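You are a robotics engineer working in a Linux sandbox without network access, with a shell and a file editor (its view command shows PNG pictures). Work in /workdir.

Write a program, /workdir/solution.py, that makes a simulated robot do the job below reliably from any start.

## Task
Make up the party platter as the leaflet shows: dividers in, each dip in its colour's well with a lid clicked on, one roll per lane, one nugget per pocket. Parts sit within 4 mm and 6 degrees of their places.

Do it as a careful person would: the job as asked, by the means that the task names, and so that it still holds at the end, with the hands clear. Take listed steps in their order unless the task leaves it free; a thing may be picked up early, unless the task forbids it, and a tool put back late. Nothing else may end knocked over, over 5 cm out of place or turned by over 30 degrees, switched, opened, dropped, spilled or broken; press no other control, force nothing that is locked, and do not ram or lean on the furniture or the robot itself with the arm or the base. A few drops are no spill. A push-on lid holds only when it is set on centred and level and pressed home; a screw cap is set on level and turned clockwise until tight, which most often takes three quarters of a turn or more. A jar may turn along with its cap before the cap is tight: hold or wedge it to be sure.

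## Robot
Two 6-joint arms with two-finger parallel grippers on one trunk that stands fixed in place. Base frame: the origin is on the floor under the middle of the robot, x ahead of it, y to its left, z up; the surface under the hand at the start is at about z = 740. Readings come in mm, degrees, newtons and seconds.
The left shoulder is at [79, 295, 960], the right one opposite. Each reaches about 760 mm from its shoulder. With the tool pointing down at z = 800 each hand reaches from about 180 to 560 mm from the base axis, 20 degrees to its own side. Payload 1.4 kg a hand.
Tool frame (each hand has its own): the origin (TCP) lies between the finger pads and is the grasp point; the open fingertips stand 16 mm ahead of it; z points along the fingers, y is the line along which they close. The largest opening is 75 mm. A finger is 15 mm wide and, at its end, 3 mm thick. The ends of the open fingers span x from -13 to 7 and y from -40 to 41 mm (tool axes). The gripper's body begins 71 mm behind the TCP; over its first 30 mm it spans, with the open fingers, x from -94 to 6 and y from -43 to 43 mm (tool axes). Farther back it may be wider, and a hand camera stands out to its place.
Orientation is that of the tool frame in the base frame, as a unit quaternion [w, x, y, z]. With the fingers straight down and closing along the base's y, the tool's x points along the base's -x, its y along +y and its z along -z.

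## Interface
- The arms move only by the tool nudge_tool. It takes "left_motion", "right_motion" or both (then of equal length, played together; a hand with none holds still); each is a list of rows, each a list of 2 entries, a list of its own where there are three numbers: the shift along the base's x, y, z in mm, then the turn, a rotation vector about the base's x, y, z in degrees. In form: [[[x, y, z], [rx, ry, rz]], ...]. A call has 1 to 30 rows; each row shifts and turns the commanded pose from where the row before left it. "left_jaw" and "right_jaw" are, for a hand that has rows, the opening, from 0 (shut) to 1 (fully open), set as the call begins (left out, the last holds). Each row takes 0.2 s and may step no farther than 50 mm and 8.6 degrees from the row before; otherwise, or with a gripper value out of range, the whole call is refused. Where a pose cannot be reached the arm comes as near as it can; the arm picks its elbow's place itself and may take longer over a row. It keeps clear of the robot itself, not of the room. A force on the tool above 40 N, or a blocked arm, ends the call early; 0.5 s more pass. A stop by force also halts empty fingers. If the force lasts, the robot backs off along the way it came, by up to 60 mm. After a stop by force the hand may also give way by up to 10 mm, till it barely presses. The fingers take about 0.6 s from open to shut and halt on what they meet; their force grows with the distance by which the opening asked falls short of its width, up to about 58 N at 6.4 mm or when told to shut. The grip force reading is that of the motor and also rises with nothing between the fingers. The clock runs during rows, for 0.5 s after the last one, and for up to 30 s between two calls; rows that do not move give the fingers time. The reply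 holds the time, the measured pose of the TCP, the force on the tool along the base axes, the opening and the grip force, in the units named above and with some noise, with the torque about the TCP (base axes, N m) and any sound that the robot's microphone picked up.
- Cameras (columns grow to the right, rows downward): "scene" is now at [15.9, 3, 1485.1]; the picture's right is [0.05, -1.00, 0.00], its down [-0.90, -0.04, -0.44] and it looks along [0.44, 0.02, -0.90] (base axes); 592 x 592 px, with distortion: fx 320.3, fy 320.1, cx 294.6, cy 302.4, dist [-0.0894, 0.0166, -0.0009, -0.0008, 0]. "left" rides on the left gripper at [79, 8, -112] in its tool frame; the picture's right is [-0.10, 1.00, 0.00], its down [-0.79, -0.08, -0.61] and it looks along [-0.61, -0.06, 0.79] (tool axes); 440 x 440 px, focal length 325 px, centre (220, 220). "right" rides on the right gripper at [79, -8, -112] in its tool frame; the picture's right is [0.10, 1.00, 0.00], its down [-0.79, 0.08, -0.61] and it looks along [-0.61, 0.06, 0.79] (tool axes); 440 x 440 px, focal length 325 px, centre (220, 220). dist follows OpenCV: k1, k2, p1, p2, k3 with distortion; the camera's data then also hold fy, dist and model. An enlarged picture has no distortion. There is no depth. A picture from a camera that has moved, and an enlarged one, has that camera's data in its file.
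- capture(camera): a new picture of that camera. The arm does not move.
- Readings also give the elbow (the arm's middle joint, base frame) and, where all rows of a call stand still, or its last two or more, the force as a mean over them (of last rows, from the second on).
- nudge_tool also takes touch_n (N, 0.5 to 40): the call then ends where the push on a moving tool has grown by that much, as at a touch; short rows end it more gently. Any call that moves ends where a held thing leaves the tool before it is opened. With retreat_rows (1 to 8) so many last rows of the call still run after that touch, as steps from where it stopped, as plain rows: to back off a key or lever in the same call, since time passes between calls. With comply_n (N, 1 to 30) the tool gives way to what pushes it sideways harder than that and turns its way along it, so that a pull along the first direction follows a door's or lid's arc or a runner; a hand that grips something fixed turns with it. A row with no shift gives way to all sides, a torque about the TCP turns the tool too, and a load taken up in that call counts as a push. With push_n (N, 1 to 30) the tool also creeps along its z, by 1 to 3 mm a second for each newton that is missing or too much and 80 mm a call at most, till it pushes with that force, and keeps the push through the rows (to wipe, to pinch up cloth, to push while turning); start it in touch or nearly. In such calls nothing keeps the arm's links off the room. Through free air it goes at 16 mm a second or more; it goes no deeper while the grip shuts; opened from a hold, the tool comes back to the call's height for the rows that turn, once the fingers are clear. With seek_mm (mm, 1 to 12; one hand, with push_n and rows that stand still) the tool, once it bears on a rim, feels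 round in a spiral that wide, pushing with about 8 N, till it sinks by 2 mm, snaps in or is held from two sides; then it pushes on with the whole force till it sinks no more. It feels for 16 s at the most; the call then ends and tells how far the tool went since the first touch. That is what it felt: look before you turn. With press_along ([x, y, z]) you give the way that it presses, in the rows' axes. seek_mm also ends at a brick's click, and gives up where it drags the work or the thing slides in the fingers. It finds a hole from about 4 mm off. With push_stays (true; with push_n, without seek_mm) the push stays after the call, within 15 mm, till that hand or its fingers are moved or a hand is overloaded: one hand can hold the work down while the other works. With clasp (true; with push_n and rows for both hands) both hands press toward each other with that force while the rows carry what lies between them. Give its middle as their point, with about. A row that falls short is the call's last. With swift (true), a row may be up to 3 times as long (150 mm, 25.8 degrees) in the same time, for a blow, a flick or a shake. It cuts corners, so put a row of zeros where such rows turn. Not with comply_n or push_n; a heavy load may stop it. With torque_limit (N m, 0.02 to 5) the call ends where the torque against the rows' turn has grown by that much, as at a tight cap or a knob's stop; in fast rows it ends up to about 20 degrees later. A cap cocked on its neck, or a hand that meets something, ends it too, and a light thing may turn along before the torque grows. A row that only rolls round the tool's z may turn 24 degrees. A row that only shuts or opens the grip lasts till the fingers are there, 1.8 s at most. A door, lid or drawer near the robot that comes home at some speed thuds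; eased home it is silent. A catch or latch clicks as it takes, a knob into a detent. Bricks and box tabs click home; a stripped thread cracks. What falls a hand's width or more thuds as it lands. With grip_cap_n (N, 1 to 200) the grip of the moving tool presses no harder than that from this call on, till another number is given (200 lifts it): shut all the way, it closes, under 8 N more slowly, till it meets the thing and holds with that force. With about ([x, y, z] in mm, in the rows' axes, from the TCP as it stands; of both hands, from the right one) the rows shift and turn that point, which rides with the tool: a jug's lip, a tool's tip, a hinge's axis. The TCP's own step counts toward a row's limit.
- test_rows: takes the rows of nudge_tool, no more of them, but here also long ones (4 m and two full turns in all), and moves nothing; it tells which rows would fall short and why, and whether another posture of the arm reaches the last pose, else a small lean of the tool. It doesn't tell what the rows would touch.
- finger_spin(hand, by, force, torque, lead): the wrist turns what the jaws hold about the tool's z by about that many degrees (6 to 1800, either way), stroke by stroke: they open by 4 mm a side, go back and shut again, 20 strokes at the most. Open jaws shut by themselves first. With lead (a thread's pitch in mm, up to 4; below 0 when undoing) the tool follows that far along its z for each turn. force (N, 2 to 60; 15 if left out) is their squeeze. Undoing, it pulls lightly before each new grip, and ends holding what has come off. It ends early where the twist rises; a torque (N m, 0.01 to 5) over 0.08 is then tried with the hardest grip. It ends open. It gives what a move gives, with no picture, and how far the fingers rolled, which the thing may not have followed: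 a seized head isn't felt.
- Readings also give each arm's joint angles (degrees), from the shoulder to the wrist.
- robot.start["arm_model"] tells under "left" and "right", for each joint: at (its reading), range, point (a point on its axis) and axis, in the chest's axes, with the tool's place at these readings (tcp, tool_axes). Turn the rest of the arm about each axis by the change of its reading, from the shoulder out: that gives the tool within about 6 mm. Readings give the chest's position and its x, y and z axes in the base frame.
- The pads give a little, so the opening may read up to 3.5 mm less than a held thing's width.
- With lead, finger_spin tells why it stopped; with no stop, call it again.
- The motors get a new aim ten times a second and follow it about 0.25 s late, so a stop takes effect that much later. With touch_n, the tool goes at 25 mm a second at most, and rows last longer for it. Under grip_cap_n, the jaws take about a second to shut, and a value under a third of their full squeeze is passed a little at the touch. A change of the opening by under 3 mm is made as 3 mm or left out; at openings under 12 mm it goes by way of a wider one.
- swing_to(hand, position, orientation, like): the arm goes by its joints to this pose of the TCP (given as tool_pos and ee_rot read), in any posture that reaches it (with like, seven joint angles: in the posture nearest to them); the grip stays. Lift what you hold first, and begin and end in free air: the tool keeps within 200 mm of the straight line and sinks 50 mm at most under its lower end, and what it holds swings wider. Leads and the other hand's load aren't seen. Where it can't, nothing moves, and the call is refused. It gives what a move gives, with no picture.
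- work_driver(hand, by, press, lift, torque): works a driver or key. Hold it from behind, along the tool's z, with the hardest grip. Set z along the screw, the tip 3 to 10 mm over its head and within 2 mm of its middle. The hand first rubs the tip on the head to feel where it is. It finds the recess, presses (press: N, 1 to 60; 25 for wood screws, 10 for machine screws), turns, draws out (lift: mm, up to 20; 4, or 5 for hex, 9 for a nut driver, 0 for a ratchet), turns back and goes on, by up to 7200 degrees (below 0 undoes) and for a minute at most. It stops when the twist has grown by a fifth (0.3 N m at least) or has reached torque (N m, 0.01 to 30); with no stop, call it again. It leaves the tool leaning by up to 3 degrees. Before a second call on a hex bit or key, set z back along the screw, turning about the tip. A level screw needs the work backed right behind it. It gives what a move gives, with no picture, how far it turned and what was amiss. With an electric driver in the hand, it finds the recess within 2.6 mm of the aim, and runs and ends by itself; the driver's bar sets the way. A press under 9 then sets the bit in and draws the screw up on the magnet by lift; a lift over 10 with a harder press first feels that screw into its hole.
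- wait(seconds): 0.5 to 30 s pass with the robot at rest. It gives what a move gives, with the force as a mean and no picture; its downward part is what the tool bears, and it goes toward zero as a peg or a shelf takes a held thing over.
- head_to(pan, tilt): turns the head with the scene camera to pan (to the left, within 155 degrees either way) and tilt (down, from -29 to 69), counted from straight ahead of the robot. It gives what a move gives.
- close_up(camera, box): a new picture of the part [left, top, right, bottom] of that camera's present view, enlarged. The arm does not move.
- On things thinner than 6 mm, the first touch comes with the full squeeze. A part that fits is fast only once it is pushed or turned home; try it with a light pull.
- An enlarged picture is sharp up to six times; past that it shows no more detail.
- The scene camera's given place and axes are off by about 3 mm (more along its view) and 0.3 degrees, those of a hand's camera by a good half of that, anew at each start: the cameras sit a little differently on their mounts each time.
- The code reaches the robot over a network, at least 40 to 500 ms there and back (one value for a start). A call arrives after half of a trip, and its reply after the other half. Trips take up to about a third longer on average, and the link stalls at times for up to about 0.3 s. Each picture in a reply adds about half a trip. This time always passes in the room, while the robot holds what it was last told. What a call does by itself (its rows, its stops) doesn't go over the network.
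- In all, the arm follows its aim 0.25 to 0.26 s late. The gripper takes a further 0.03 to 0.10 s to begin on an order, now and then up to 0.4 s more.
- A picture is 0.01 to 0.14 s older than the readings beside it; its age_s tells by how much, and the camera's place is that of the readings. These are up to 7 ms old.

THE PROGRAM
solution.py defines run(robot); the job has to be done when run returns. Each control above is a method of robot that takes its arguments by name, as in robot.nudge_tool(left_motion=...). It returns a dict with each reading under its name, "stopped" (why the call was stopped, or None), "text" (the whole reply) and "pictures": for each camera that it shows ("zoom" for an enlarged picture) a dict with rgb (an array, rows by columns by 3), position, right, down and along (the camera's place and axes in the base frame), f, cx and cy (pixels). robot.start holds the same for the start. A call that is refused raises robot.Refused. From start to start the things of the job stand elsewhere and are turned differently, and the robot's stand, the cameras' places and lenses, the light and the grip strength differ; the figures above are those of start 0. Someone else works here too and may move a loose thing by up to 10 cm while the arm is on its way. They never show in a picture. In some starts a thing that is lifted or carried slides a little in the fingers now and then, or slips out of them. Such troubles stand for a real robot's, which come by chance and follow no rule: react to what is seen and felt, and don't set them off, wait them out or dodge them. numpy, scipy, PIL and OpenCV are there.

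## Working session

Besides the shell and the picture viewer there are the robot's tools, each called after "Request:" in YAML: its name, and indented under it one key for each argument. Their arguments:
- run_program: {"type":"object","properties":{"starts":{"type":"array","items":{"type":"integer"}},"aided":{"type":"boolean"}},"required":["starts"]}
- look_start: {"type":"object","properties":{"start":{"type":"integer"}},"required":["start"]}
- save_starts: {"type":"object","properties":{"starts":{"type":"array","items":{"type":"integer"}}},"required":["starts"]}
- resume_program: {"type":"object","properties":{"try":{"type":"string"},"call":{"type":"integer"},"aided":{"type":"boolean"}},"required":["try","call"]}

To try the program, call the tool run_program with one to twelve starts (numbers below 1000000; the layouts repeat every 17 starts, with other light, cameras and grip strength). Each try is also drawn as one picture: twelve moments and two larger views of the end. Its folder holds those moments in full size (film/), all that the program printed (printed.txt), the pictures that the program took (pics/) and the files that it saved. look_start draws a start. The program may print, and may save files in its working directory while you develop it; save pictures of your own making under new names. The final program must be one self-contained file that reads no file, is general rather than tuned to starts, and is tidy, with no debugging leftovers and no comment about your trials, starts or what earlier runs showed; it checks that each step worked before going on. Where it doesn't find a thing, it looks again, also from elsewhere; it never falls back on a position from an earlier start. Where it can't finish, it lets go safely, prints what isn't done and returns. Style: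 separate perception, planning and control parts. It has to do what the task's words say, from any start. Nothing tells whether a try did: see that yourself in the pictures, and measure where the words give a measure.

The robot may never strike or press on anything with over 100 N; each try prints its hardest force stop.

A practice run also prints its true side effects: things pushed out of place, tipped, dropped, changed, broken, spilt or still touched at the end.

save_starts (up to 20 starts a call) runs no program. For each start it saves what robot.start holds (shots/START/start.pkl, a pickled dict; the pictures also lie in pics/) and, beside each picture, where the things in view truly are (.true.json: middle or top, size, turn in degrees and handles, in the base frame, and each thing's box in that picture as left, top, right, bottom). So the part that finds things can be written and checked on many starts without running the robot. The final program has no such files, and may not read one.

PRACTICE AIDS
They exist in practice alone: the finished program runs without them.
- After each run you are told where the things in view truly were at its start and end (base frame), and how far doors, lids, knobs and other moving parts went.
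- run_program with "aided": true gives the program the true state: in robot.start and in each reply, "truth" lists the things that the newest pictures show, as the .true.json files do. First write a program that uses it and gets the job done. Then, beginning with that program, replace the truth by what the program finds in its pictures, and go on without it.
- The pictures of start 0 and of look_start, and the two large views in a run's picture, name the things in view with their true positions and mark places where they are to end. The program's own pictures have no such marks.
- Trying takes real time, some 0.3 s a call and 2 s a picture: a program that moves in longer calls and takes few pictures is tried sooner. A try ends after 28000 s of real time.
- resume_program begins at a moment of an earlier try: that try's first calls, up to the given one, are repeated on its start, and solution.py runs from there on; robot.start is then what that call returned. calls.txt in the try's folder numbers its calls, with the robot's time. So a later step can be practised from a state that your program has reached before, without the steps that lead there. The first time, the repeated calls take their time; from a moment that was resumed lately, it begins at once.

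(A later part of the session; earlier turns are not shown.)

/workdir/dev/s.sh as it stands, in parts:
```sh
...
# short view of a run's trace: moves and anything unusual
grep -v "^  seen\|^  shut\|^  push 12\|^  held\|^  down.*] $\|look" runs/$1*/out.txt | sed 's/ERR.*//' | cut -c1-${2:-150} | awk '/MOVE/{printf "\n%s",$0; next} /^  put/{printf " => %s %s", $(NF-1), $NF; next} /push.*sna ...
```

Request:
run_program:
  starts: [24,44,51,35,39,50,45,36]
  aided: true

```text
start 24: the program ran to its end; ended at 1853 s after 904 calls; force stops 0; side effects: party roll1 broken; picture: runs/028_start24/film.png
truly, at the start (base frame, mm): party platter middle [463.0, -53.0, 755.0], turned -91.0 degrees; platter divider middle [445.0, -443.0, 767.0], turned -90.0 degrees; platter divider middle [445.0, -489.0, 767.0], turned -90.0 degrees; golden spring roll middle [293.0, 340.0, 760.0], turned -88.0 degrees; golden spring roll middle [351.0, 346.0, 760.0], turned -93.0 degrees; golden spring roll middle [409.0, 339.0, 760.0], turned -90.0 degrees; golden spring roll middle [467.0, 344.0, 760.0], turned -94.0 degrees; golden spring roll middle [539.0, 376.0, 760.0], turned 96.0 degrees; golden nugget middle [292.0, 209.0, 759.0], turned -86.0 degrees; golden nugget middle [350.0, 217.0, 759.0], turned -97.0 degrees; golden nugget middle [408.0, 208.0, 759.0], turned 91.0 degrees; golden nugget middle [468.0, 200.0, 759.0], turned 89.0 degrees; golden nugget middle [524.0, 207.0, 759.0], turned 85.0 degrees; golden nugget middle [598.0, 230.0, 759.0], turned 11.0 degrees; chilli dip cup middle [435.0, -289.0, 764.0], turned -90.0 degrees; plum dip cup middle [340.0, -289.0, 764.0], turned -90.0 degrees
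truly, at the end (base frame, mm): party platter middle [463.0, -53.0, 755.0], turned -91.0 degrees; platter divider middle [462.0, -95.0, 765.0], turned -92.0 degrees; platter divider middle [464.0, -11.0, 765.0], turned -92.0 degrees; golden spring roll middle [293.0, 340.0, 760.0], turned -88.0 degrees; golden spring roll middle [558.0, 47.0, 757.0], turned -91.0 degrees; golden spring roll middle [575.0, 51.0, 770.0], turned -92.0 degrees; golden spring roll middle [526.0, 49.0, 758.0], turned -90.0 degrees; golden spring roll middle [539.0, 376.0, 760.0], turned 96.0 degrees; golden spring roll middle [627.0, 333.0, 758.0], turned 151.0 degrees; golden nugget middle [292.0, 209.0, 759.0], turned -86.0 degrees; golden nugget middle [350.0, 217.0, 759.0], turned -97.0 degrees; golden nugget middle [408.0, 208.0, 759.0], turned 91.0 degrees; golden nugget middle [468.0, 200.0, 759.0], turned 89.0 degrees; golden nugget middle [524.0, 207.0, 759.0], turned 85.0 degrees; golden nugget middle [598.0, 230.0, 759.0], turned 11.0 degrees; chilli dip cup middle [386.0, -52.0, 762.0], turned -92.0 degrees
Giving up: the roll is not where it was
Not done: roll 1
Not done: roll 3
Not done: roll 4
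Not done: roll 5
Not done: roll 6
Not done: nugget 1
Not done: nugget 2
Not done: nugget 3
Not done: nugget 4
Not done: nugget 5
Not done: nugget 6

start 44: the program ran to its end; ended at 1817 s after 872 calls; force stops 0; side effects: party roll1 broken; party roll3 broken; picture: runs/028_start44/film.png
truly, at the start (base frame, mm): party platter middle [450.0, 34.0, 755.0], turned -90.0 degrees; platter divider middle [433.0, -354.0, 767.0], turned -90.0 degrees; platter divider middle [433.0, -400.0, 767.0], turned -90.0 degrees; golden spring roll middle [300.0, 401.0, 760.0], turned -87.0 degrees; golden spring roll middle [358.0, 407.0, 760.0], turned -92.0 degrees; golden spring roll middle [416.0, 401.0, 760.0], turned -89.0 degrees; golden spring roll middle [474.0, 407.0, 760.0], turned -93.0 degrees; golden spring roll middle [532.0, 401.0, 760.0], turned -88.0 degrees; golden spring roll middle [618.0, 489.0, 758.0], turned -119.0 degrees; golden nugget middle [286.0, 274.0, 759.0], turned -74.0 degrees; golden nugget middle [358.0, 278.0, 759.0], turned -96.0 degrees; golden nugget middle [416.0, 270.0, 759.0], turned 92.0 degrees; golden nugget middle [474.0, 278.0, 759.0], turned -87.0 degrees; golden nugget middle [632.0, 368.0, 754.0], turned -92.0 degrees; golden nugget middle [630.0, 299.0, 756.0], turned 89.0 degrees; chilli dip cup middle [423.0, -200.0, 764.0], turned -90.0 degrees
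truly, at the end (base frame, mm): party platter middle [451.0, 34.0, 755.0], turned -90.0 degrees; platter divider middle [450.0, 76.0, 765.0], turned -90.0 degrees; platter divider middle [450.0, -8.0, 765.0], turned -90.0 degrees; golden spring roll middle [469.0, 140.0, 758.0], turned -90.0 degrees; golden spring roll middle [362.0, 407.0, 760.0], turned -93.0 degrees; golden spring roll middle [549.0, 140.0, 758.0], turned -91.0 degrees; golden spring roll middle [488.0, 405.0, 760.0], turned -95.0 degrees; golden spring roll middle [511.0, 141.0, 758.0], turned -90.0 degrees; golden spring roll middle [618.0, 489.0, 758.0], turned -119.0 degrees; golden nugget middle [286.0, 274.0, 759.0], turned -74.0 degrees; golden nugget middle [358.0, 278.0, 759.0], turned -96.0 degrees; golden nugget middle [416.0, 270.0, 759.0], turned 92.0 degrees; golden nugget middle [474.0, 278.0, 759.0], turned -87.0 degrees; golden nugget middle [632.0, 368.0, 754.0], turned -89.0 degrees; golden nugget middle [630.0, 299.0, 756.0], turned 89.0 degrees; chilli dip cup middle [372.0, 34.0, 762.0], turned -92.0 degrees
Giving up: the roll is not where it was
Not done: roll 4
Not done: roll 5
Not done: roll 6
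Not done: nugget 1
Not done: nugget 2
Not done: nugget 3
Not done: nugget 4
Not done: nugget 5
Not done: nugget 6

start 51: the program ran to its end; ended at 2075 s after 849 calls; force stops 0; side effects: none; picture: runs/028_start51/film.png
truly, at the start (base frame, mm): party platter middle [350.0, -16.0, 755.0], turned -90.0 degrees; platter divider middle [345.0, -393.0, 767.0], turned -90.0 degrees; platter divider middle [345.0, -439.0, 767.0], turned -90.0 degrees; golden spring roll middle [178.0, 400.0, 760.0], turned 90.0 degrees; golden spring roll middle [239.0, 393.0, 760.0], turned 90.0 degrees; golden spring roll middle [316.0, 351.0, 760.0], turned -89.0 degrees; golden spring roll middle [374.0, 357.0, 760.0], turned -93.0 degrees; golden spring roll middle [432.0, 351.0, 760.0], turned -88.0 degrees; golden spring roll middle [490.0, 357.0, 760.0], turned -91.0 degrees; golden nugget middle [217.0, 282.0, 759.0], turned -3.0 degrees; golden nugget middle [254.0, 195.0, 759.0], turned -100.0 degrees; golden nugget middle [316.0, 220.0, 759.0], turned 92.0 degrees; golden nugget middle [374.0, 228.0, 759.0], turned -87.0 degrees; golden nugget middle [626.0, 237.0, 751.0], turned -133.0 degrees; golden nugget middle [490.0, 228.0, 759.0], turned -94.0 degrees; chilli dip cup middle [335.0, -239.0, 764.0], turned -90.0 degrees
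truly, at the end (base frame, mm): party platter middle [350.0, -16.0, 755.0], turned -90.0 degrees; platter divider middle [350.0, 26.0, 765.0], turned -90.0 degrees; platter divider middle [350.0, -58.0, 765.0], turned -90.0 degrees; golden spring roll middle [252.0, 88.0, 758.0], turned -91.0 degrees; golden spring roll middle [368.0, 89.0, 758.0], turned 90.0 degrees; golden spring roll middle [409.0, 89.0, 758.0], turned -89.0 degrees; golden spring roll middle [290.0, 89.0, 758.0], turned -91.0 degrees; golden spring roll middle [330.0, 89.0, 758.0], turned -90.0 degrees; golden spring roll middle [448.0, 89.0, 758.0], turned -90.0 degrees; golden nugget middle [349.0, -95.0, 757.0], turned 179.0 degrees; golden nugget middle [429.0, -153.0, 757.0], turned -180.0 degrees; golden nugget middle [429.0, -93.0, 757.0], turned -179.0 degrees; golden nugget middle [274.0, -152.0, 757.0], turned -1.0 degrees; golden nugget middle [273.0, -93.0, 757.0], turned -179.0 degrees; golden nugget middle [349.0, -152.0, 757.0], turned 179.0 degrees; chilli dip cup middle [271.0, -17.0, 762.0], turned -90.0 degrees
The platter is made up.

start 35: the program ran to its end; ended at 1597 s after 772 calls; force stops 0; side effects: party roll2 broken; picture: runs/028_start35/film.png
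truly, at the start (base frame, mm): party platter middle [409.0, -13.0, 755.0], turned -90.0 degrees; platter divider middle [445.0, -393.0, 767.0], turned -90.0 degrees; platter divider middle [445.0, -439.0, 767.0], turned -90.0 degrees; golden spring roll middle [294.0, 422.0, 760.0], turned 90.0 degrees; golden spring roll middle [342.0, 377.0, 760.0], turned -91.0 degrees; golden spring roll middle [400.0, 372.0, 760.0], turned -88.0 degrees; golden spring roll middle [458.0, 380.0, 760.0], turned -92.0 degrees; golden spring roll middle [516.0, 375.0, 760.0], turned -87.0 degrees; golden spring roll middle [595.0, 431.0, 760.0], turned 0.0 degrees; golden nugget middle [287.0, 238.0, 759.0], turned -84.0 degrees; golden nugget middle [401.0, 244.0, 759.0], turned -124.0 degrees; golden nugget middle [584.0, 375.0, 759.0], turned 2.0 degrees; golden nugget middle [461.0, 251.0, 759.0], turned -86.0 degrees; golden nugget middle [548.0, 245.0, 759.0], turned 143.0 degrees; golden nugget middle [753.0, 226.0, 751.0], turned 60.0 degrees; chilli dip cup middle [477.0, -246.0, 764.0], turned -152.0 degrees
truly, at the end (base frame, mm): party platter middle [409.0, -13.0, 755.0], turned -90.0 degrees; platter divider middle [409.0, 29.0, 765.0], turned -90.0 degrees; platter divider middle [408.0, -55.0, 765.0], turned -90.0 degrees; golden spring roll middle [507.0, 93.0, 758.0], turned 89.0 degrees; golden spring roll middle [466.0, 92.0, 758.0], turned -89.0 degrees; golden spring roll middle [436.0, 371.0, 760.0], turned -94.0 degrees; golden spring roll middle [427.0, 92.0, 758.0], turned -91.0 degrees; golden spring roll middle [516.0, 375.0, 760.0], turned -87.0 degrees; golden spring roll middle [595.0, 431.0, 760.0], turned 0.0 degrees; golden nugget middle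 [287.0, 238.0, 759.0], turned -84.0 degrees; golden nugget middle [401.0, 244.0, 759.0], turned -124.0 degrees; golden nugget middle [584.0, 375.0, 759.0], turned 2.0 degrees; golden nugget middle [461.0, 251.0, 759.0], turned -86.0 degrees; golden nugget middle [548.0, 245.0, 759.0], turned 143.0 degrees; golden nugget middle [753.0, 226.0, 751.0], turned 60.0 degrees; chilli dip cup middle [331.0, -14.0, 762.0], turned -151.0 degrees
Giving up: the fingers missed the roll
Not done: roll 4
Not done: roll 5
Not done: roll 6
Not done: nugget 1
Not done: nugget 2
Not done: nugget 3
Not done: nugget 4
Not done: nugget 5
Not done: nugget 6

start 39: the program ran to its end; ended at 2183 s after 901 calls; force stops 0; side effects: none; picture: runs/028_start39/film.png
truly, at the start (base frame, mm): party platter middle [342.0, 49.0, 755.0], turned -89.0 degrees; platter divider middle [345.0, -343.0, 767.0], turned -90.0 degrees; platter divider middle [345.0, -389.0, 767.0], turned -90.0 degrees; golden spring roll middle [179.0, 472.0, 760.0], turned 108.0 degrees; golden spring roll middle [241.0, 430.0, 760.0], turned -88.0 degrees; golden spring roll middle [299.0, 428.0, 760.0], turned -85.0 degrees; golden spring roll middle [356.0, 438.0, 760.0], turned -89.0 degrees; golden spring roll middle [415.0, 435.0, 760.0], turned -84.0 degrees; golden spring roll middle [531.0, 482.0, 752.0], turned 119.0 degrees; golden nugget middle [192.0, 290.0, 759.0], turned -81.0 degrees; golden nugget middle [249.0, 301.0, 759.0], turned -92.0 degrees; golden nugget middle [307.0, 297.0, 759.0], turned 96.0 degrees; golden nugget middle [365.0, 309.0, 759.0], turned -83.0 degrees; golden nugget middle [472.0, 347.0, 759.0], turned -7.0 degrees; golden nugget middle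 [563.0, 336.0, 751.0], turned 159.0 degrees; chilli dip cup middle [335.0, -189.0, 764.0], turned -90.0 degrees
truly, at the end (base frame, mm): party platter middle [342.0, 49.0, 755.0], turned -89.0 degrees; platter divider middle [341.0, 91.0, 765.0], turned -89.0 degrees; platter divider middle [343.0, 7.0, 765.0], turned -89.0 degrees; golden spring roll middle [242.0, 152.0, 758.0], turned 92.0 degrees; golden spring roll middle [358.0, 155.0, 758.0], turned -89.0 degrees; golden spring roll middle [320.0, 153.0, 758.0], turned -89.0 degrees; golden spring roll middle [401.0, 155.0, 758.0], turned -90.0 degrees; golden spring roll middle [437.0, 156.0, 758.0], turned -90.0 degrees; golden spring roll middle [279.0, 154.0, 758.0], turned 90.0 degrees; golden nugget middle [195.0, 278.0, 765.0], turned -74.0 degrees; golden nugget middle [342.0, -29.0, 757.0], turned -179.0 degrees; golden nugget middle [266.0, -90.0, 757.0], turned -178.0 degrees; golden nugget middle [345.0, -86.0, 757.0], turned 5.0 degrees; golden nugget middle [420.0, -85.0, 757.0], turned 2.0 degrees; golden nugget middle [422.0, -29.0, 757.0], turned 179.0 degrees; chilli dip cup middle [264.0, 47.0, 762.0], turned -88.0 degrees
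Giving up: no nugget is found that can be put in
Not done: nugget 6

start 50: the program ran to its end; ended at 1744 s after 802 calls; force stops 0; side effects: none; picture: runs/028_start50/film.png
truly, at the start (base frame, mm): party platter middle [376.0, 31.0, 755.0], turned -88.0 degrees; platter divider middle [327.0, -355.0, 767.0], turned -89.0 degrees; platter divider middle [328.0, -401.0, 767.0], turned -89.0 degrees; golden spring roll middle [175.0, 456.0, 760.0], turned 89.0 degrees; golden spring roll middle [243.0, 420.0, 760.0], turned -88.0 degrees; golden spring roll middle [302.0, 418.0, 760.0], turned -85.0 degrees; golden spring roll middle [359.0, 429.0, 760.0], turned -89.0 degrees; golden spring roll middle [417.0, 427.0, 760.0], turned -84.0 degrees; golden spring roll middle [475.0, 437.0, 760.0], turned -87.0 degrees; golden nugget middle [184.0, 327.0, 759.0], turned 95.0 degrees; golden nugget middle [249.0, 280.0, 759.0], turned -83.0 degrees; golden nugget middle [312.0, 288.0, 759.0], turned 96.0 degrees; golden nugget middle [369.0, 300.0, 759.0], turned -83.0 degrees; golden nugget middle [417.0, 338.0, 759.0], turned -81.0 degrees; golden nugget middle [507.0, 341.0, 759.0], turned 121.0 degrees; chilli dip cup middle [314.0, -201.0, 764.0], turned -89.0 degrees
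truly, at the end (base frame, mm): party platter middle [376.0, 31.0, 755.0], turned -88.0 degrees; platter divider middle [377.0, -11.0, 765.0], turned -88.0 degrees; platter divider middle [374.0, 73.0, 765.0], turned -88.0 degrees; golden spring roll middle [273.0, 133.0, 758.0], turned -88.0 degrees; golden spring roll middle [313.0, 133.0, 758.0], turned -88.0 degrees; golden spring roll middle [392.0, 135.0, 758.0], turned -89.0 degrees; golden spring roll middle [472.0, 139.0, 758.0], turned -89.0 degrees; golden spring roll middle [352.0, 135.0, 758.0], turned -88.0 degrees; golden spring roll middle [432.0, 138.0, 758.0], turned -88.0 degrees; golden nugget middle [300.0, -50.0, 757.0], turned 0.0 degrees; golden nugget middle [301.0, -108.0, 757.0], turned 2.0 degrees; golden nugget middle [377.0, -47.0, 757.0], turned -177.0 degrees; golden nugget middle [457.0, -43.0, 757.0], turned -2.0 degrees; golden nugget middle [380.0, -107.0, 757.0], turned 1.0 degrees; golden nugget middle [460.0, -103.0, 757.0], turned -176.0 degrees; chilli dip cup middle [298.0, 28.0, 762.0], turned -87.0 degrees
The platter is made up.

start 45: the program ran to its end; ended at 1960 s after 799 calls; force stops 0; side effects: none; picture: runs/028_start45/film.png
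truly, at the start (base frame, mm): party platter middle [384.0, -8.0, 755.0], turned -89.0 degrees; platter divider middle [393.0, -404.0, 767.0], turned -90.0 degrees; platter divider middle [393.0, -450.0, 767.0], turned -90.0 degrees; golden spring roll middle [229.0, 432.0, 760.0], turned -102.0 degrees; golden spring roll middle [301.0, 379.0, 760.0], turned -94.0 degrees; golden spring roll middle [361.0, 333.0, 760.0], turned -88.0 degrees; golden spring roll middle [416.0, 375.0, 760.0], turned -95.0 degrees; golden spring roll middle [474.0, 367.0, 760.0], turned -90.0 degrees; golden spring roll middle [532.0, 370.0, 760.0], turned -93.0 degrees; golden nugget middle [226.0, 218.0, 759.0], turned -81.0 degrees; golden nugget middle [225.0, 299.0, 759.0], turned 108.0 degrees; golden nugget middle [354.0, 240.0, 759.0], turned 90.0 degrees; golden nugget middle [412.0, 246.0, 759.0], turned -89.0 degrees; golden nugget middle [525.0, 243.0, 759.0], turned -63.0 degrees; golden nugget middle [702.0, 308.0, 751.0], turned -4.0 degrees; chilli dip cup middle [344.0, -248.0, 764.0], turned 55.0 degrees
truly, at the end (base frame, mm): party platter middle [384.0, -8.0, 755.0], turned -89.0 degrees; platter divider middle [385.0, -51.0, 765.0], turned -89.0 degrees; platter divider middle [384.0, 34.0, 765.0], turned -89.0 degrees; golden spring roll middle [283.0, 95.0, 758.0], turned 90.0 degrees; golden spring roll middle [362.0, 97.0, 758.0], turned -89.0 degrees; golden spring roll middle [481.0, 98.0, 758.0], turned -89.0 degrees; golden spring roll middle [322.0, 96.0, 758.0], turned -90.0 degrees; golden spring roll middle [441.0, 99.0, 758.0], turned -89.0 degrees; golden spring roll middle [402.0, 97.0, 758.0], turned -90.0 degrees; golden nugget middle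 [464.0, -142.0, 757.0], turned -177.0 degrees; golden nugget middle [386.0, -86.0, 757.0], turned -176.0 degrees; golden nugget middle [310.0, -145.0, 757.0], turned -177.0 degrees; golden nugget middle [463.0, -85.0, 757.0], turned -1.0 degrees; golden nugget middle [387.0, -145.0, 757.0], turned 0.0 degrees; golden nugget middle [309.0, -89.0, 757.0], turned 0.0 degrees; chilli dip cup middle [306.0, -10.0, 762.0], turned 53.0 degrees
The platter is made up.

start 36: the program ran to its end; ended at 1539 s after 685 calls; force stops 0; side effects: party roll5 broken; picture: runs/028_start36/film.png
truly, at the start (base frame, mm): party platter middle [350.0, 34.0, 755.0], turned -90.0 degrees; platter divider middle [345.0, -343.0, 767.0], turned -90.0 degrees; platter divider middle [345.0, -389.0, 767.0], turned -90.0 degrees; golden spring roll middle [200.0, 401.0, 760.0], turned -87.0 degrees; golden spring roll middle [258.0, 407.0, 760.0], turned -92.0 degrees; golden spring roll middle [316.0, 401.0, 760.0], turned -89.0 degrees; golden spring roll middle [374.0, 407.0, 760.0], turned -93.0 degrees; golden spring roll middle [434.0, 466.0, 760.0], turned -78.0 degrees; golden spring roll middle [494.0, 471.0, 760.0], turned -86.0 degrees; golden nugget middle [200.0, 270.0, 759.0], turned -85.0 degrees; golden nugget middle [258.0, 278.0, 759.0], turned -96.0 degrees; golden nugget middle [316.0, 270.0, 759.0], turned 92.0 degrees; golden nugget middle [374.0, 278.0, 759.0], turned -87.0 degrees; golden nugget middle [462.0, 269.0, 759.0], turned 19.0 degrees; golden nugget middle [628.0, 313.0, 751.0], turned 85.0 degrees; chilli dip cup middle [335.0, -189.0, 764.0], turned -90.0 degrees
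truly, at the end (base frame, mm): party platter middle [350.0, 34.0, 755.0], turned -90.0 degrees; platter divider middle [350.0, -8.0, 765.0], turned -90.0 degrees; platter divider middle [349.0, 76.0, 765.0], turned -90.0 degrees; golden spring roll middle [200.0, 401.0, 760.0], turned -87.0 degrees; golden spring roll middle [410.0, 138.0, 758.0], turned -89.0 degrees; golden spring roll middle [447.0, 139.0, 758.0], turned -91.0 degrees; golden spring roll middle [370.0, 139.0, 758.0], turned -89.0 degrees; golden spring roll middle [332.0, 140.0, 758.0], turned -91.0 degrees; golden spring roll middle [498.0, 472.0, 759.0], turned -81.0 degrees; golden nugget middle [200.0, 270.0, 759.0], turned -85.0 degrees; golden nugget middle [258.0, 278.0, 759.0], turned -96.0 degrees; golden nugget middle [316.0, 270.0, 759.0], turned 92.0 degrees; golden nugget middle [374.0, 278.0, 759.0], turned -87.0 degrees; golden nugget middle [462.0, 269.0, 759.0], turned 19.0 degrees; golden nugget middle [628.0, 313.0, 751.0], turned 85.0 degrees; chilli dip cup middle [271.0, 33.0, 762.0], turned -90.0 degrees
Giving up: the roll is not where it was
Not done: roll 5
Not done: roll 6
Not done: nugget 1
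Not done: nugget 2
Not done: nugget 3
Not done: nugget 4
Not done: nugget 5
Not done: nugget 6
```

```bash
cd /workdir; for s in 24 44 35 36; do echo == $s; grep -h "Trying anew" runs/028_start$s/printed.txt runs/028_start$s/out.txt | sort | uniq -c; done; cat dev/l.py; grep -n "MOVE . roll" -A6 runs/028_start35/out.txt | cut -c1-200 | head -70
```

```text
== 24
== 44
== 35
== 36
import sys,pickle,glob,numpy as np
log=pickle.load(open(glob.glob('/workdir/runs/%s*'%sys.argv[1])[0]+'/log.pkl','rb'))
for n in range(int(sys.argv[2]),int(sys.argv[3])+1):
    c,k,o=log[n]; h='left' if 'left_motion' in k else 'right'
    tr=[(t['centre'],t['yaw'],t['tilt']) for t in o.get('truth',[]) if len(sys.argv)>4 and sys.argv[4] in t['name']][:3]
    if c=='nudge_tool': print(n,h[0],len(k[h+'_motion']),{a:(round(b,2) if isinstance(b,float) else b) for a,b in k.items() if 'motion' not in a},o['t'],o[h+'_tool_pos'],o[h+'_contact_force'],o[h+'_finger_gap'],o[h+'_finger_force'],o.get('heard') or '',(o['stopped'] or '')[:70],tr or '')
    else: print(n,c,k.get('camera'),tr or '')
71:#300 t635 MOVE l roll(341,374)->(507,91) c1.3 y0 t0 l0 a0 g28/43/33
72-  seen #302 [-0.9  1.5  0.2 -0.3  0.0 -0.3] (113, 122) ERR [-0.9 -0.8 -0.4] yaw 0 tilt 0
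73-  down #310 8 miss [-1.3 -0.0 -0.6 -0.3  0.2  0.0] 
74-#312 SETBACK the left arm was stopped: stopped in row 6 (left hand): the held thing left the tool; the commanded pose is now the measured one (113, 122)
75-#317 survey [2, 3, 3, 6, 6]
76:#317 t667 MOVE l roll(341,375)->(507,91) c1.5 y0 t0 l0 a0 g28/43/33
77-  seen #319 [-0.9  0.8  0.2 -0.1 -0.1 -0.6] (117, 123) ERR [-0.5 -0.9 -0.3] yaw -0 tilt 2
78-  down #327 8 miss [-0.5 -0.6  0.0 -0.0 -0.2 -0.0] 
79-#329 SETBACK the left arm was stopped: stopped in row 4 (left hand): the held thing left the tool; the commanded pose is now the measured one (117, 123)
80-#334 survey [2, 3, 3, 6, 6]
81:#334 t699 MOVE l roll(294,419)->(507,91) c1.8 y0 t0 l0 a0 g28/43/33
82-  seen #336 [-0.7  2.0 -0.6  1.3  4.6 -0.9] (122, 124) ERR [-0.6 -0.9 -1.2] yaw -0 tilt 2
83-  down #344 8 miss [ 0.2  0.2  0.5  0.2 -0.0  0.1] 
84-  shut 24.7 2.8
85-  held #348 [-0.4  0.1  1.5 -0.1  2.2 -0.5] ('roll', 71, 76) platter (49, 52) ERR [ 0.6 -1.8 -1.7] yaw 1 tilt 3
86-  down #355 7 miss [-0.4  0.0 -0.4  0.1  0.1  0.0] 
87-  put #358 (115, 123) [-0.6  0.5 -0.1] [ 0.8  1.9] ERR [-0.0 -0.9 -0.6] yaw 0 tilt 2
88:#358 t747 MOVE l roll(341,375)->(468,91) c1.8 y180 t0 l0 a0 g28/43/33
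89-  seen #361 [-1.0  4.2  0.1 -0.8 -0.0 -0.3] (119, 125) ERR [-0.8  2.4 -0.3] yaw -0 tilt 2
90-  down #369 8 miss [-1.1  0.5 -1.4  0.1  0.4 -0.0] 
91-  shut 24.7 3.0
92-  held #374 [-1.6  0.7  0.3 -0.0  0.2  0.5] ('roll', 59, 62) platter (54, 55) ERR [ 0.5 -1.1 -0.4] yaw -0 tilt 2
93-  down #381 7 miss [-1.0  0.1  0.4 -0.1  0.2  0.1] 
94-  put #384 (119, 123) [-1.4 -0.3 -0.1] [ 1.4  1.7] ERR [ 0.6 -0.6 -0.6] yaw 1 tilt 2
95:#384 t805 MOVE l roll(457,377)->(428,91) c1.6 y180 t-10 l0 a-2 g28/43/33
96-  seen #386 [-0.8  4.8  0.2  0.0 -0.3  0.4] (123, 126) ERR [-1.0  2.5 -0.4] yaw 1 tilt 0
97-  down #394 8 miss [-1.2  0.8  0.1  0.1  0.2  0.1] 
98-#396 SETBACK the left arm was stopped: stopped in row 6 (left hand): the held thing left the tool; the commanded pose is now the measured one (123, 126)
99-#401 survey [2, 3, 3, 6, 6]
100:#401 t837 MOVE l roll(458,377)->(428,91) c1.6 y180 t0 l0 a0 g28/43/33
101-  seen #403 [-0.8  2.4  0.0 -0.0 -0.0 -0.2] (119, 124) ERR [-0.7  0.2 -0.5] yaw -0 tilt 2
102-  down #411 8 miss [-0.8  1.5 -0.2 -0.4  0.0  0.3] 
103-#413 SETBACK the left arm was stopped: stopped in row 5 (left hand): the held thing left the tool; the commanded pose is now the measured one (119, 124)
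104-#418 survey [2, 3, 3, 6, 6]
105:#418 t871 MOVE l roll(457,378)->(428,91) c1.6 y180 t0 l0 a0 g28/43/33
106-  seen #420 [-0.8  1.9  0.3  0.3 -0.1  0.1] (121, 124) ERR [-1.3  0.6 -0.5] yaw 1 tilt 2
107-  down #428 8 miss [-0.8 -0.1  0.5  0.2 -0.0  0.3] 
108-  shut 24.7 2.9
109-  held #432 [ 0.1  0.9  0.1 -0.0 -0.1 -0.1] ('roll', 54, 58) platter (67, 72) ERR [ 0.5 -1.0 -1.0] yaw 0 tilt 2
110-  down #439 7 miss [-0.1  0.1 -0.6 -0.0  0.0 -0.2] 
111-  put #442 (119, 124) [-1.2 -1.0 -0.1] [ 1.6  1.1] ERR [ 0.3 -1.5 -0.6] yaw 1 tilt 0
112:#442 t921 MOVE l roll(400,371)->(389,91) c1.7 y180 t0 l0 a0 g28/43/33
113-  seen #444 [-0.9  3.8  0.9  0.1  0.1  0.3] (119, 124) ERR [-0.8  2.9 -0.3] yaw 1 tilt 0
114-  down #452 8 miss [-1.0 -0.8  0.4  0.1 -0.1 -0.0] 
115-#454 SETBACK the left arm was stopped: stopped in row 4 (left hand): the held thing left the tool; the commanded pose is now the measured one (119, 124)
116-#459 survey [2, 3, 3, 6, 6]
117:#459 t952 MOVE l roll(399,370)->(389,91) c1.9 y180 t0 l0 a0 g28/43/33
118-  seen #461 [ 0.1  3.1  0.2 -0.2  0.0  0.3] (119, 124) ERR [-0.6  1.3 -0.3] yaw 0 tilt 2
119-  down #469 8 miss [-0.6 -0.1 -0.2 -0.1 -0.2 -0.1] 
120-#471 SETBACK the left arm was stopped: stopped in row 5 (left hand): the held thing left the tool; the commanded pose is now the measured one (119, 124)
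121-#476 survey [2, 3, 3, 6, 6]
122:#476 t985 MOVE l roll(399,371)->(389,91) c1.8 y180 t0 l0 a0 g28/43/33
123-  seen #478 [ 0.2  2.3  0.6  0.3  0.1  0.3] (119, 124) ERR [-0.4  1.4 -0.3] yaw -0 tilt 2
124-  down #486 8 miss [ 0.8 -1.2  0.5 -0.1  0.0 -0.2] 
125-#488 SETBACK the left arm was stopped: stopped in row 4 (left hand): the held thing left the tool; the commanded pose is now the measured one (119, 124)
126-#493 survey [2, 3, 3, 6, 6]
127:#493 t1018 MOVE l roll(399,371)->(389,91) c2.0 y180 t0 l0 a0 g28/43/33
128-  seen #495 [ 0.0  2.3  0.6  0.5  0.2 -0.0] (116, 124) ERR [-0.3  1.5 -0.3] yaw -0 tilt 2
129-  down #503 8 miss [-0.6  0.3 -0.9 -0.2  0.2  0.1] 
130-#505 SETBACK the left arm was stopped: stopped in row 4 (left hand): the held thing left the tool; the commanded pose is now the measured one (116, 124)
131-#510 survey [2, 3, 3, 6, 6]
132:#510 t1050 MOVE l roll(400,370)->(389,91) c1.8 y180 t10 l0 a1 g28/43/33
133-  seen #512 [ 1.1  2.2  0.6  0.7  0.3  0.2] (115, 121) ERR [-0.6  1.1 -0.3] yaw -0 tilt 2
134-  down #520 8 miss [-0.3  0.8  0.3  0.0  0.0  0.0] 
135-#522 SETBACK the left arm was stopped: stopped in row 4 (left hand): the held thing left the tool; the commanded pose is now the measured one (115, 121)
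136-#527 survey [2, 3, 3, 6, 6]
137:#527 t1083 MOVE l roll(400,370)->(389,91) c1.4 y180 t0 l0 a0 g28/43/33
138-  seen #529 [ 0.8  2.5  0.8  1.0  0.2  0.7] (118, 124) ERR [-0.3  1.2 -0.3] yaw -0 tilt 2
139-  down #537 8 miss [-0.2  0.4 -0.5  0.1 -0.2  0.1] 
140-#539 SETBACK the left arm was stopped: stopped in row 4 (left hand): the held thing left the tool; the commanded pose is now the measured one (118, 124)
```

```bash
cd /workdir; python3 dev/l.py 028_start35 310 316; echo; python3 dev/l.py 028_start35 344 347; echo; python3 dev/l.py 028_start35 394 398; echo; python3 dev/l.py 028_start35 452 455;  python3 dev/l.py 028_start35 469 472; for s in 24 44 51 35 39 50 45 36; do echo == $s; grep -h "SETBACK" runs/028_start$s/out.txt | sed 's/^#[0-9]* //; s/row [0-9]*//; s/([0-9, ]*)$//' | cut -c1-110| sort | uniq -c;  grep -A4 "MOVE . roll" runs/028_start$s/out.txt | grep shut | tr -d '\n'; echo; done; grep -h "SETBACK" runs/026*/out.txt runs/027*/out.txt | sed 's/^#[0-9]* //; s/row [0-9]*//; s/([0-9, ]*)$//' | cut -c1-110| sort | uniq -c
```

```text
310 l 4 {} 655.7 [343.8, 374.0, 773.3] [0.5, 0.0, 0.2] 42.6 0.1   
311 l 9 {'grip_cap_n': 4, 'left_jaw': 0.3} 658.0 [343.2, 374.2, 771.7] [0.0, -0.4, 0.3] 22.4 7.1  stopped in row 6 (left hand): the held thing left the tool; the comman 
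312 l 6 {'left_jaw': 0.57} 659.9 [343.3, 374.1, 771.7] [-0.6, -0.3, 0.4] 43.3 0.1   
313 l 11 {} 662.7 [342.1, 373.4, 818.3] [0.1, -0.6, -0.6] 43.3 0.1   
314 l 22 {} 667.7 [265.3, 463.1, 1042.6] [0.6, -0.6, -1.4] 43.3 0.1   
315 close_up scene 
316 close_up scene 

344 l 4 {} 718.4 [299.2, 417.8, 773.3] [0.0, -0.3, 0.8] 42.9 0.0   
345 l 9 {'grip_cap_n': 4, 'left_jaw': 0.3} 721.8 [299.4, 417.6, 773.0] [0.8, 0.9, 0.2] 24.7 2.8   
346 l 13 {} 725.0 [300.6, 415.7, 828.9] [1.0, 0.5, -1.1] 24.7 3.3   
347 l 26 {} 730.8 [507.9, 95.9, 828.1] [-3.2, 0.5, -0.3] 24.7 3.3   

394 l 4 {} 824.2 [456.7, 381.4, 770.1] [-3.4, 0.1, -1.3] 42.6 0.1   
395 l 9 {'grip_cap_n': 4, 'left_jaw': 0.3} 826.5 [457.7, 380.6, 769.3] [-0.1, 0.5, -0.1] 22.4 7.3  stopped in row 6 (left hand): the held thing left the tool; the comman 
396 l 6 {'left_jaw': 0.57} 828.5 [457.6, 380.7, 769.4] [0.0, 0.2, -0.1] 43.3 0.0   
397 l 11 {} 831.2 [457.3, 381.1, 812.0] [-0.3, 0.6, -0.8] 43.3 0.1   
398 l 27 {} 837.3 [269.1, 464.0, 1046.4] [2.0, 0.7, 0.9] 43.3 0.1   

452 l 4 {} 939.5 [399.4, 373.4, 771.9] [-1.8, 0.0, 1.5] 42.6 0.1   
453 l 9 {'grip_cap_n': 4, 'left_jaw': 0.3} 941.9 [399.4, 373.3, 771.1] [-1.5, 0.6, 0.7] 22.4 5.9  stopped in row 4 (left hand): the held thing left the tool; the comman 
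454 l 6 {'left_jaw': 0.57} 943.8 [399.3, 373.7, 771.1] [-0.8, 0.2, -0.3] 43.3 0.0   
455 l 11 {} 946.6 [397.1, 373.4, 813.9] [-0.9, 0.3, -1.3] 43.3 0.0   
469 l 4 {} 972.4 [400.0, 372.5, 771.3] [-0.7, 0.1, 1.3] 43.3 0.1   
470 l 9 {'grip_cap_n': 4, 'left_jaw': 0.3} 974.6 [399.9, 372.2, 770.2] [1.4, -0.3, 0.5] 22.4 5.1  stopped in row 5 (left hand): the held thing left the tool; the comman 
471 l 6 {'left_jaw': 0.57} 976.6 [399.9, 372.3, 770.2] [1.1, 0.4, 0.3] 42.6 0.0   
472 l 11 {} 979.4 [398.2, 372.3, 813.4] [-1.2, 0.0, -0.8] 42.6 0.0   
== 24
      1 SETBACK the fingers do not get down beside the roll 
      3 SETBACK the fingers missed the roll 
     17 SETBACK the left arm was stopped: stopped in  (left hand): the held thing left the tool; the commanded pose is
      6 SETBACK the roll is not where it was 
      1 SETBACK the roll is not where it was put 
      1 SETBACK the roll slipped out 
  shut 23.0 6.0  shut 21.4 0.0  shut 23.5 0.0  shut 21.4 0.2  shut 22.8 4.4  shut 24.0 4.1  shut 24.7 3.3  shut 24.0 3.0
== 44
      8 SETBACK the fingers missed the roll 
     10 SETBACK the left arm was stopped: stopped in  (left hand): the held thing left the tool; the commanded pose is
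      1 SETBACK the right arm was stopped: stopped in  (right hand): the held thing left the tool; the commanded pose 
     10 SETBACK the roll is not where it was 
  shut 24.3 3.8  shut 21.6 0.0  shut 22.5 0.0  shut 24.0 0.0  shut 21.9 0.2  shut 21.9 0.0  shut 24.9 3.1  shut 23.4 3.8  shut 22.5 0.0  shut 23.1 5.9  shut 21.0 0.1  shut 21.9 0.1
== 51
      6 SETBACK the left arm was stopped: stopped in  (left hand): the held thing left the tool; the commanded pose is
  shut 25.2 2.8  shut 24.4 3.3  shut 24.8 2.5  shut 24.8 2.9  shut 24.6 3.0  shut 24.8 3.1
== 35
      6 SETBACK the fingers missed the roll 
     13 SETBACK the left arm was stopped: stopped in  (left hand): the held thing left the tool; the commanded pose is
     10 SETBACK the roll is not where it was 
  shut 24.7 2.8  shut 24.7 3.0  shut 24.7 2.9  shut 23.6 0.2  shut 21.7 0.0  shut 21.7 0.1  shut 21.7 0.2  shut 23.6 0.0  shut 21.7 0.0  shut 21.7 0.0
== 39
      5 SETBACK the left arm was stopped: stopped in  (left hand): the held thing left the tool; the commanded pose is
     24 SETBACK the nugget is not where it was 
  shut 24.5 3.1  shut 24.5 3.6  shut 25.0 2.6  shut 25.0 3.2  shut 24.8 3.4  shut 24.5 3.6  shut 23.8 5.0
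== 50
      1 SETBACK the left arm was stopped: stopped in  (left hand): the held thing left the tool; the commanded pose is
  shut 23.1 6.0  shut 22.9 6.2  shut 24.9 3.0  shut 24.9 2.3  shut 24.8 3.0  shut 24.0 4.9
== 45
      1 SETBACK the left arm was stopped: stopped in  (left hand): the held thing left the tool; the commanded pose is
  shut 23.9 4.6  shut 24.8 2.8  shut 24.8 2.6  shut 24.8 3.4  shut 23.9 4.1  shut 24.8 3.5  shut 24.8 2.8
== 36
      1 SETBACK the dip is not where it was put 
      1 SETBACK the fingers missed the roll 
      2 SETBACK the left arm was stopped: stopped in  (left hand): the held thing left the tool; the commanded pose is
      6 SETBACK the right arm does not reach 
     19 SETBACK the roll is not where it was 
  shut 25.0 2.5  shut 25.0 3.1  shut 25.0 3.2  shut 24.6 2.6  shut 22.1 0.8
      2 SETBACK something near the roll has been moved 
      2 SETBACK the dip is not where it was 
      1 SETBACK the fingers do not get down beside the dip 
      1 SETBACK the fingers missed the dip 
      1 SETBACK the fingers missed the lid 
      4 SETBACK the fingers missed the nugget 
      1 SETBACK the left arm finds no free way 
      4 SETBACK the left arm was stopped: out of reach 
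      2 SETBACK the left arm was stopped: stopped in  (left hand): the held thing left the tool; the commanded pose is
     12 SETBACK the nugget is not where it was 
```

```bash
cd /workdir; grep -n "MOVE . roll" -A6 runs/027_start24/out.txt | cut -c1-170 | head -75; grep -h -A4 "MOVE . roll" runs/026*/out.txt runs/027*/out.txt | grep shut | awk '{printf "%s/%s ", $2,$3}'
```

```text
73:#310 t642 MOVE l roll(351,343)->(564,49) c3.5 y0 t-20 l-6 a4 g28/43/33
74-  seen #312 [-2.2 -1.3  0.4 -0.1  0.1 -0.0] (124, 125) ERR [-2.0 -3.5 -0.7] yaw 0 tilt 0
75-  down #320 8 miss [-0.5  0.2  0.8 -0.0  0.3 -0.1] 
76-  shut 23.6 5.0
77-  held #324 [-2.6 -0.5  2.2  0.2  1.8 -1.2] ('roll', 76, 82) platter (52, 55) ERR [-0.3  0.9 -4.3] yaw 1 tilt 2
78-  down #332 8 miss [-0.4  0.2  0.8  0.1  0.3 -0.1] 
79-  put #335 (120, 125) [-1.4 -1.0 -0.2] [ 1.7  1.5] ERR [-0.4  0.6 -0.7] yaw 0 tilt 0
80:#335 t693 MOVE l roll(409,337)->(524,50) c2.4 y0 t-10 l0 a2 g28/43/33
81-  seen #337 [-1.5  1.2  0.6  0.1 -0.0  0.3] (123, 124) ERR [-1.3 -0.2 -0.6] yaw 1 tilt 0
82-  down #345 8 miss [-0.4  0.6  0.4  0.0 -0.1  0.0] 
83-  shut 23.6 4.8
84-  held #349 [-2.1  0.6  2.2 -0.1  2.3 -1.1] ('roll', 77, 82) platter (53, 55) ERR [-0.7  1.0 -3.0] yaw 2 tilt 1
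85-  down #357 8 miss [ 0.3 -0.5  0.5  0.2  0.0 -0.0] 
86-  put #360 (103, 124) [ 1.2  0.2 -0.2] [ 1.2  0.3] ERR [ 0.8  0.8 -0.7] yaw 1 tilt 0
87:#360 t744 MOVE l roll(467,343)->(485,51) c1.7 y180 t10 l0 a1 g28/43/37
88-  seen #363 [-0.5  3.0  0.5  0.6 -0.1 -0.0] (122, 123) ERR [-0.4  2.2 -0.7] yaw 1 tilt 0
89-  down #371 8 miss [ 0.9  0.1  0.0 -0.0 -0.1  0.1] 
90-  shut 22.4 7.1
91-  held #375 [-2.8 -0.7 -0.6 -0.1  0.3  1.1] ('roll', 48, 48) platter (85, 88) ERR [ 0.2 -1.6 -0.3] yaw -1 tilt 0
92-  down #382 7 miss [-0.6  0.3  0.2 -0.0  0.1  0.1] 
93-  put #385 (90, 117) [ 0.5 -1.7 -0.1] [ 1.8  3.3] ERR [ 0.6 -2.5 -0.6] yaw 0 tilt 2
94:#385 t798 MOVE l roll(293,338)->(445,52) c1.0 y180 t0 l0 a0 g28/43/33
95-  seen #387 [-1.5  2.9  0.5 -0.1  0.1  0.1] (120, 125) ERR [-1.3  1.3 -0.6] yaw 1 tilt 0
96-  down #395 8 miss [ 0.8 -0.8  0.5  0.1 -0.1 -0.0] 
97-  shut 23.6 5.1
98-  held #400 [-2.6  0.3 -0.9 -0.1 -0.0  0.1] ('roll', 61, 68) platter (49, 51) ERR [-0.2 -1.6 -1.1] yaw 1 tilt 2
99-  down #408 8 miss [-0.0  0.6  0.7  0.1  0.2  0.2] 
100-  put #411 (87, 121) [-0.4 -1.1 -0.2] [ 1.2  3.6] ERR [ 0.3 -2.9 -0.7] yaw 1 tilt 2
101:#411 t851 MOVE l roll(538,374)->(406,53) c1.4 y180 t0 l0 a0 g28/43/33
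102-  seen #413 [-0.0  3.3  1.0  2.9  1.2 -0.5] (123, 123) ERR [-0.9  1.7 -0.3] yaw -0 tilt 2
103-  down #421 8 miss [-0.6  0.2 -0.2  0.0  0.3 -0.0] 
104-  shut 22.6 6.5
105-  held #425 [-3.1  0.8 -0.4 -0.2  0.1 -0.9] ('roll', 52, 55) platter (18, 58) ERR [ 1.6 -1.9  0.1] yaw 2 tilt 5
106-  down #432 7 miss [ 0.1  0.5  0.5  0.1  0.1  0.2] 
107-  tips up #433 [-0.2  0.1  0.1]
--
109:#436 t901 MOVE l roll(625,331)->(366,54) c6.8 y180 t40 l0 a22 g28/43/33
110-  seen #438 [-1.0  2.2  0.7  1.3 -0.4 -0.6] (93, 100) ERR [-2.8  0.7 -0.9] yaw 0 tilt 9
111-  down #446 8 miss [ 0.0  0.4  0.2  0.0 -0.1  0.1] 
112-  shut 21.9 6.3
113-  held #450 [ 2.8  1.3  0.4 -0.2  0.2  1.1] ('roll', 39, 47) platter (47, 47) ERR [ 0.9  1.9 -1.5] yaw -1 tilt 2
114-  down #458 8 miss [ 0.2 -0.6  1.3 -0.0 -0.3  0.3] 
115-  tips up #459 [ 0.2 -0.4  0.6]
--
117:#462 t955 MOVE l roll(366,45)->(366,53) c3.5 y180 t0 l0 a0 g28/33/33
118-  seen #464 [-0.3  3.0 -0.2 -0.3 -0.1  0.6] (101, 124) ERR [-0.8 -1.5 -0.6] yaw 1 tilt 2
119-  down #472 8 miss [ 0.4  0.1 -0.0 -0.1 -0.3  0.2] 
120-  shut 21.8 5.7
121-  held #476 [-1.1 -0.0  0.0 -0.0  0.4 -1.6] ('roll', 70, 73) platter (49, 53) ERR [ 1.0 -3.2 -0.4] yaw 2 tilt 4
122-  down #483 7 miss [ 0.1 -0.0  0.8 -0.0 -0.1 -0.0] 
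123-  put #486 (102, 121) [ 0.1  0.4 -0.3] [ 0.4  3.6] ERR [-0.4 -2.9 -0.8] yaw -0 tilt 2
--
125:#490 t1006 MOVE l roll(562,47)->(563,49) c10.1 y180 t30 l6 a22 g28/33/33
126-  seen #493 [-0.0 -3.8  0.3  2.6 -0.3 -1.4] (77, 103) ERR [-0.5 -4.3 -0.4] yaw -0 tilt 0
127-  down #500 7 miss [ 0.7 -0.4 -0.1 -0.2 -0.1  0.1] 
128-  shut 17.9 5.7
129-  held #504 [ 2.6 -0.2 -0.4  0.2 -1.6  1.1] ('roll', 46, 50) platter (52, 58) ERR [-0.5 -0.4  0.0] yaw -0 tilt 4
130-  down #511 7 miss [ 0.4 -0.6  0.4  0.0 -0.1  0.0] 
131-  put #514 (110, 110) [-0.1 -1.7 -0.0] [ 1.7  1.7] ERR [-0.3 -2.1  0.5] yaw -0 tilt 3
22.9/5.8 24.9/2.9 24.9/3.5 24.6/2.7 24.6/3.6 24.6/2.9 23.5/4.6 25.0/3.3 25.0/3.1 24.8/3.2 22.7/6.5 24.6/3.1 23.5/4.9 23.6/4.6 22.8/6.2 23.0/6.1 24.8/2.8 22.3/5.3 20.6/6.2 23.0/5.9 23.1/5.1 23.0/6.2 22.7/5.3 22.4/7.2 23.5/5.3 23.2/6.1 23.0/6.8 24.6/3.5 22.4/6.9 22.4/7.6 25.2/2.7 25.2/3.1 23.1/5.7 22.1/7.5 23.1/6.8 23.0/6.6 24.8/2.7 24.8/2.7 24.8/3.6 24.8/3.0 22.8/5.9 23.2/5.1 24.9/3.1 24.9/2.9 24.9/3.1 22.4/5.3 23.5/4.4 23.8/4.9 25.2/2.9 25.2/1.9 23.1/5.6 23.1/4.8 23.1/6.1 22.8/5.8 23.6/4.4 23.6/4.9 24.8/3.4 22.7/6.0 23.8/4.7 22.9/7.1 22.9/7.0 22.6/6.3 25.2/2.6 22.9/6.3 22.7/7.1 22.6/6.6 24.4/3.1 23.0/6.0 23.0/6.7 24.9/2.9 22.7/7.0 23.0/6.3 22.7/7.4 24.6/3.2 22.7/6.0 24.4/2.7 23.2/6.2 22.7/6.1 23.7/4.8 24.6/3.2 22.7/7.0 22.2/5.4 21.8/5.8 24.6/3.5 22.7/4.5 22.7/4.9 22.8/6.8 22.6/6.5 21.7/5.1 24.9/3.5 22.4/5.7 23.0/5.6 23.0/6.1 23.6/5.0 23.6/4.8 22.4/7.1 23.6/5.1 22.6/6.5 21.9/6.3 21.8/5.7 17.9/5.7 23.1/5.3 22.8/5.6 24.8/3.2 22.8/6.5 22.0/5.7 22.8/6.6 22.5/6.0 24.6/3.5 22.3/6.3 23.0/6.0 24.8/2.9 24.8/2.8 24.6/2.9 23.7/5.2 23.9/5.4 22.7/5.6 22.7/6.2 23.7/4.4 22.3/5.8 22.9/6.0 24.8/3.2 22.7/6.4 23.8/4.5 22.7/5.9 22.3/5.7 23.0/5.1 25.0/2.7 23.4/4.5 22.9/5.0 22.6/7.4 22.3/7.2 23.0/6.4 22.6/6.2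 22.3/7.0 22.0/7.5 21.7/6.4 24.4/3.0 22.4/7.1 
```

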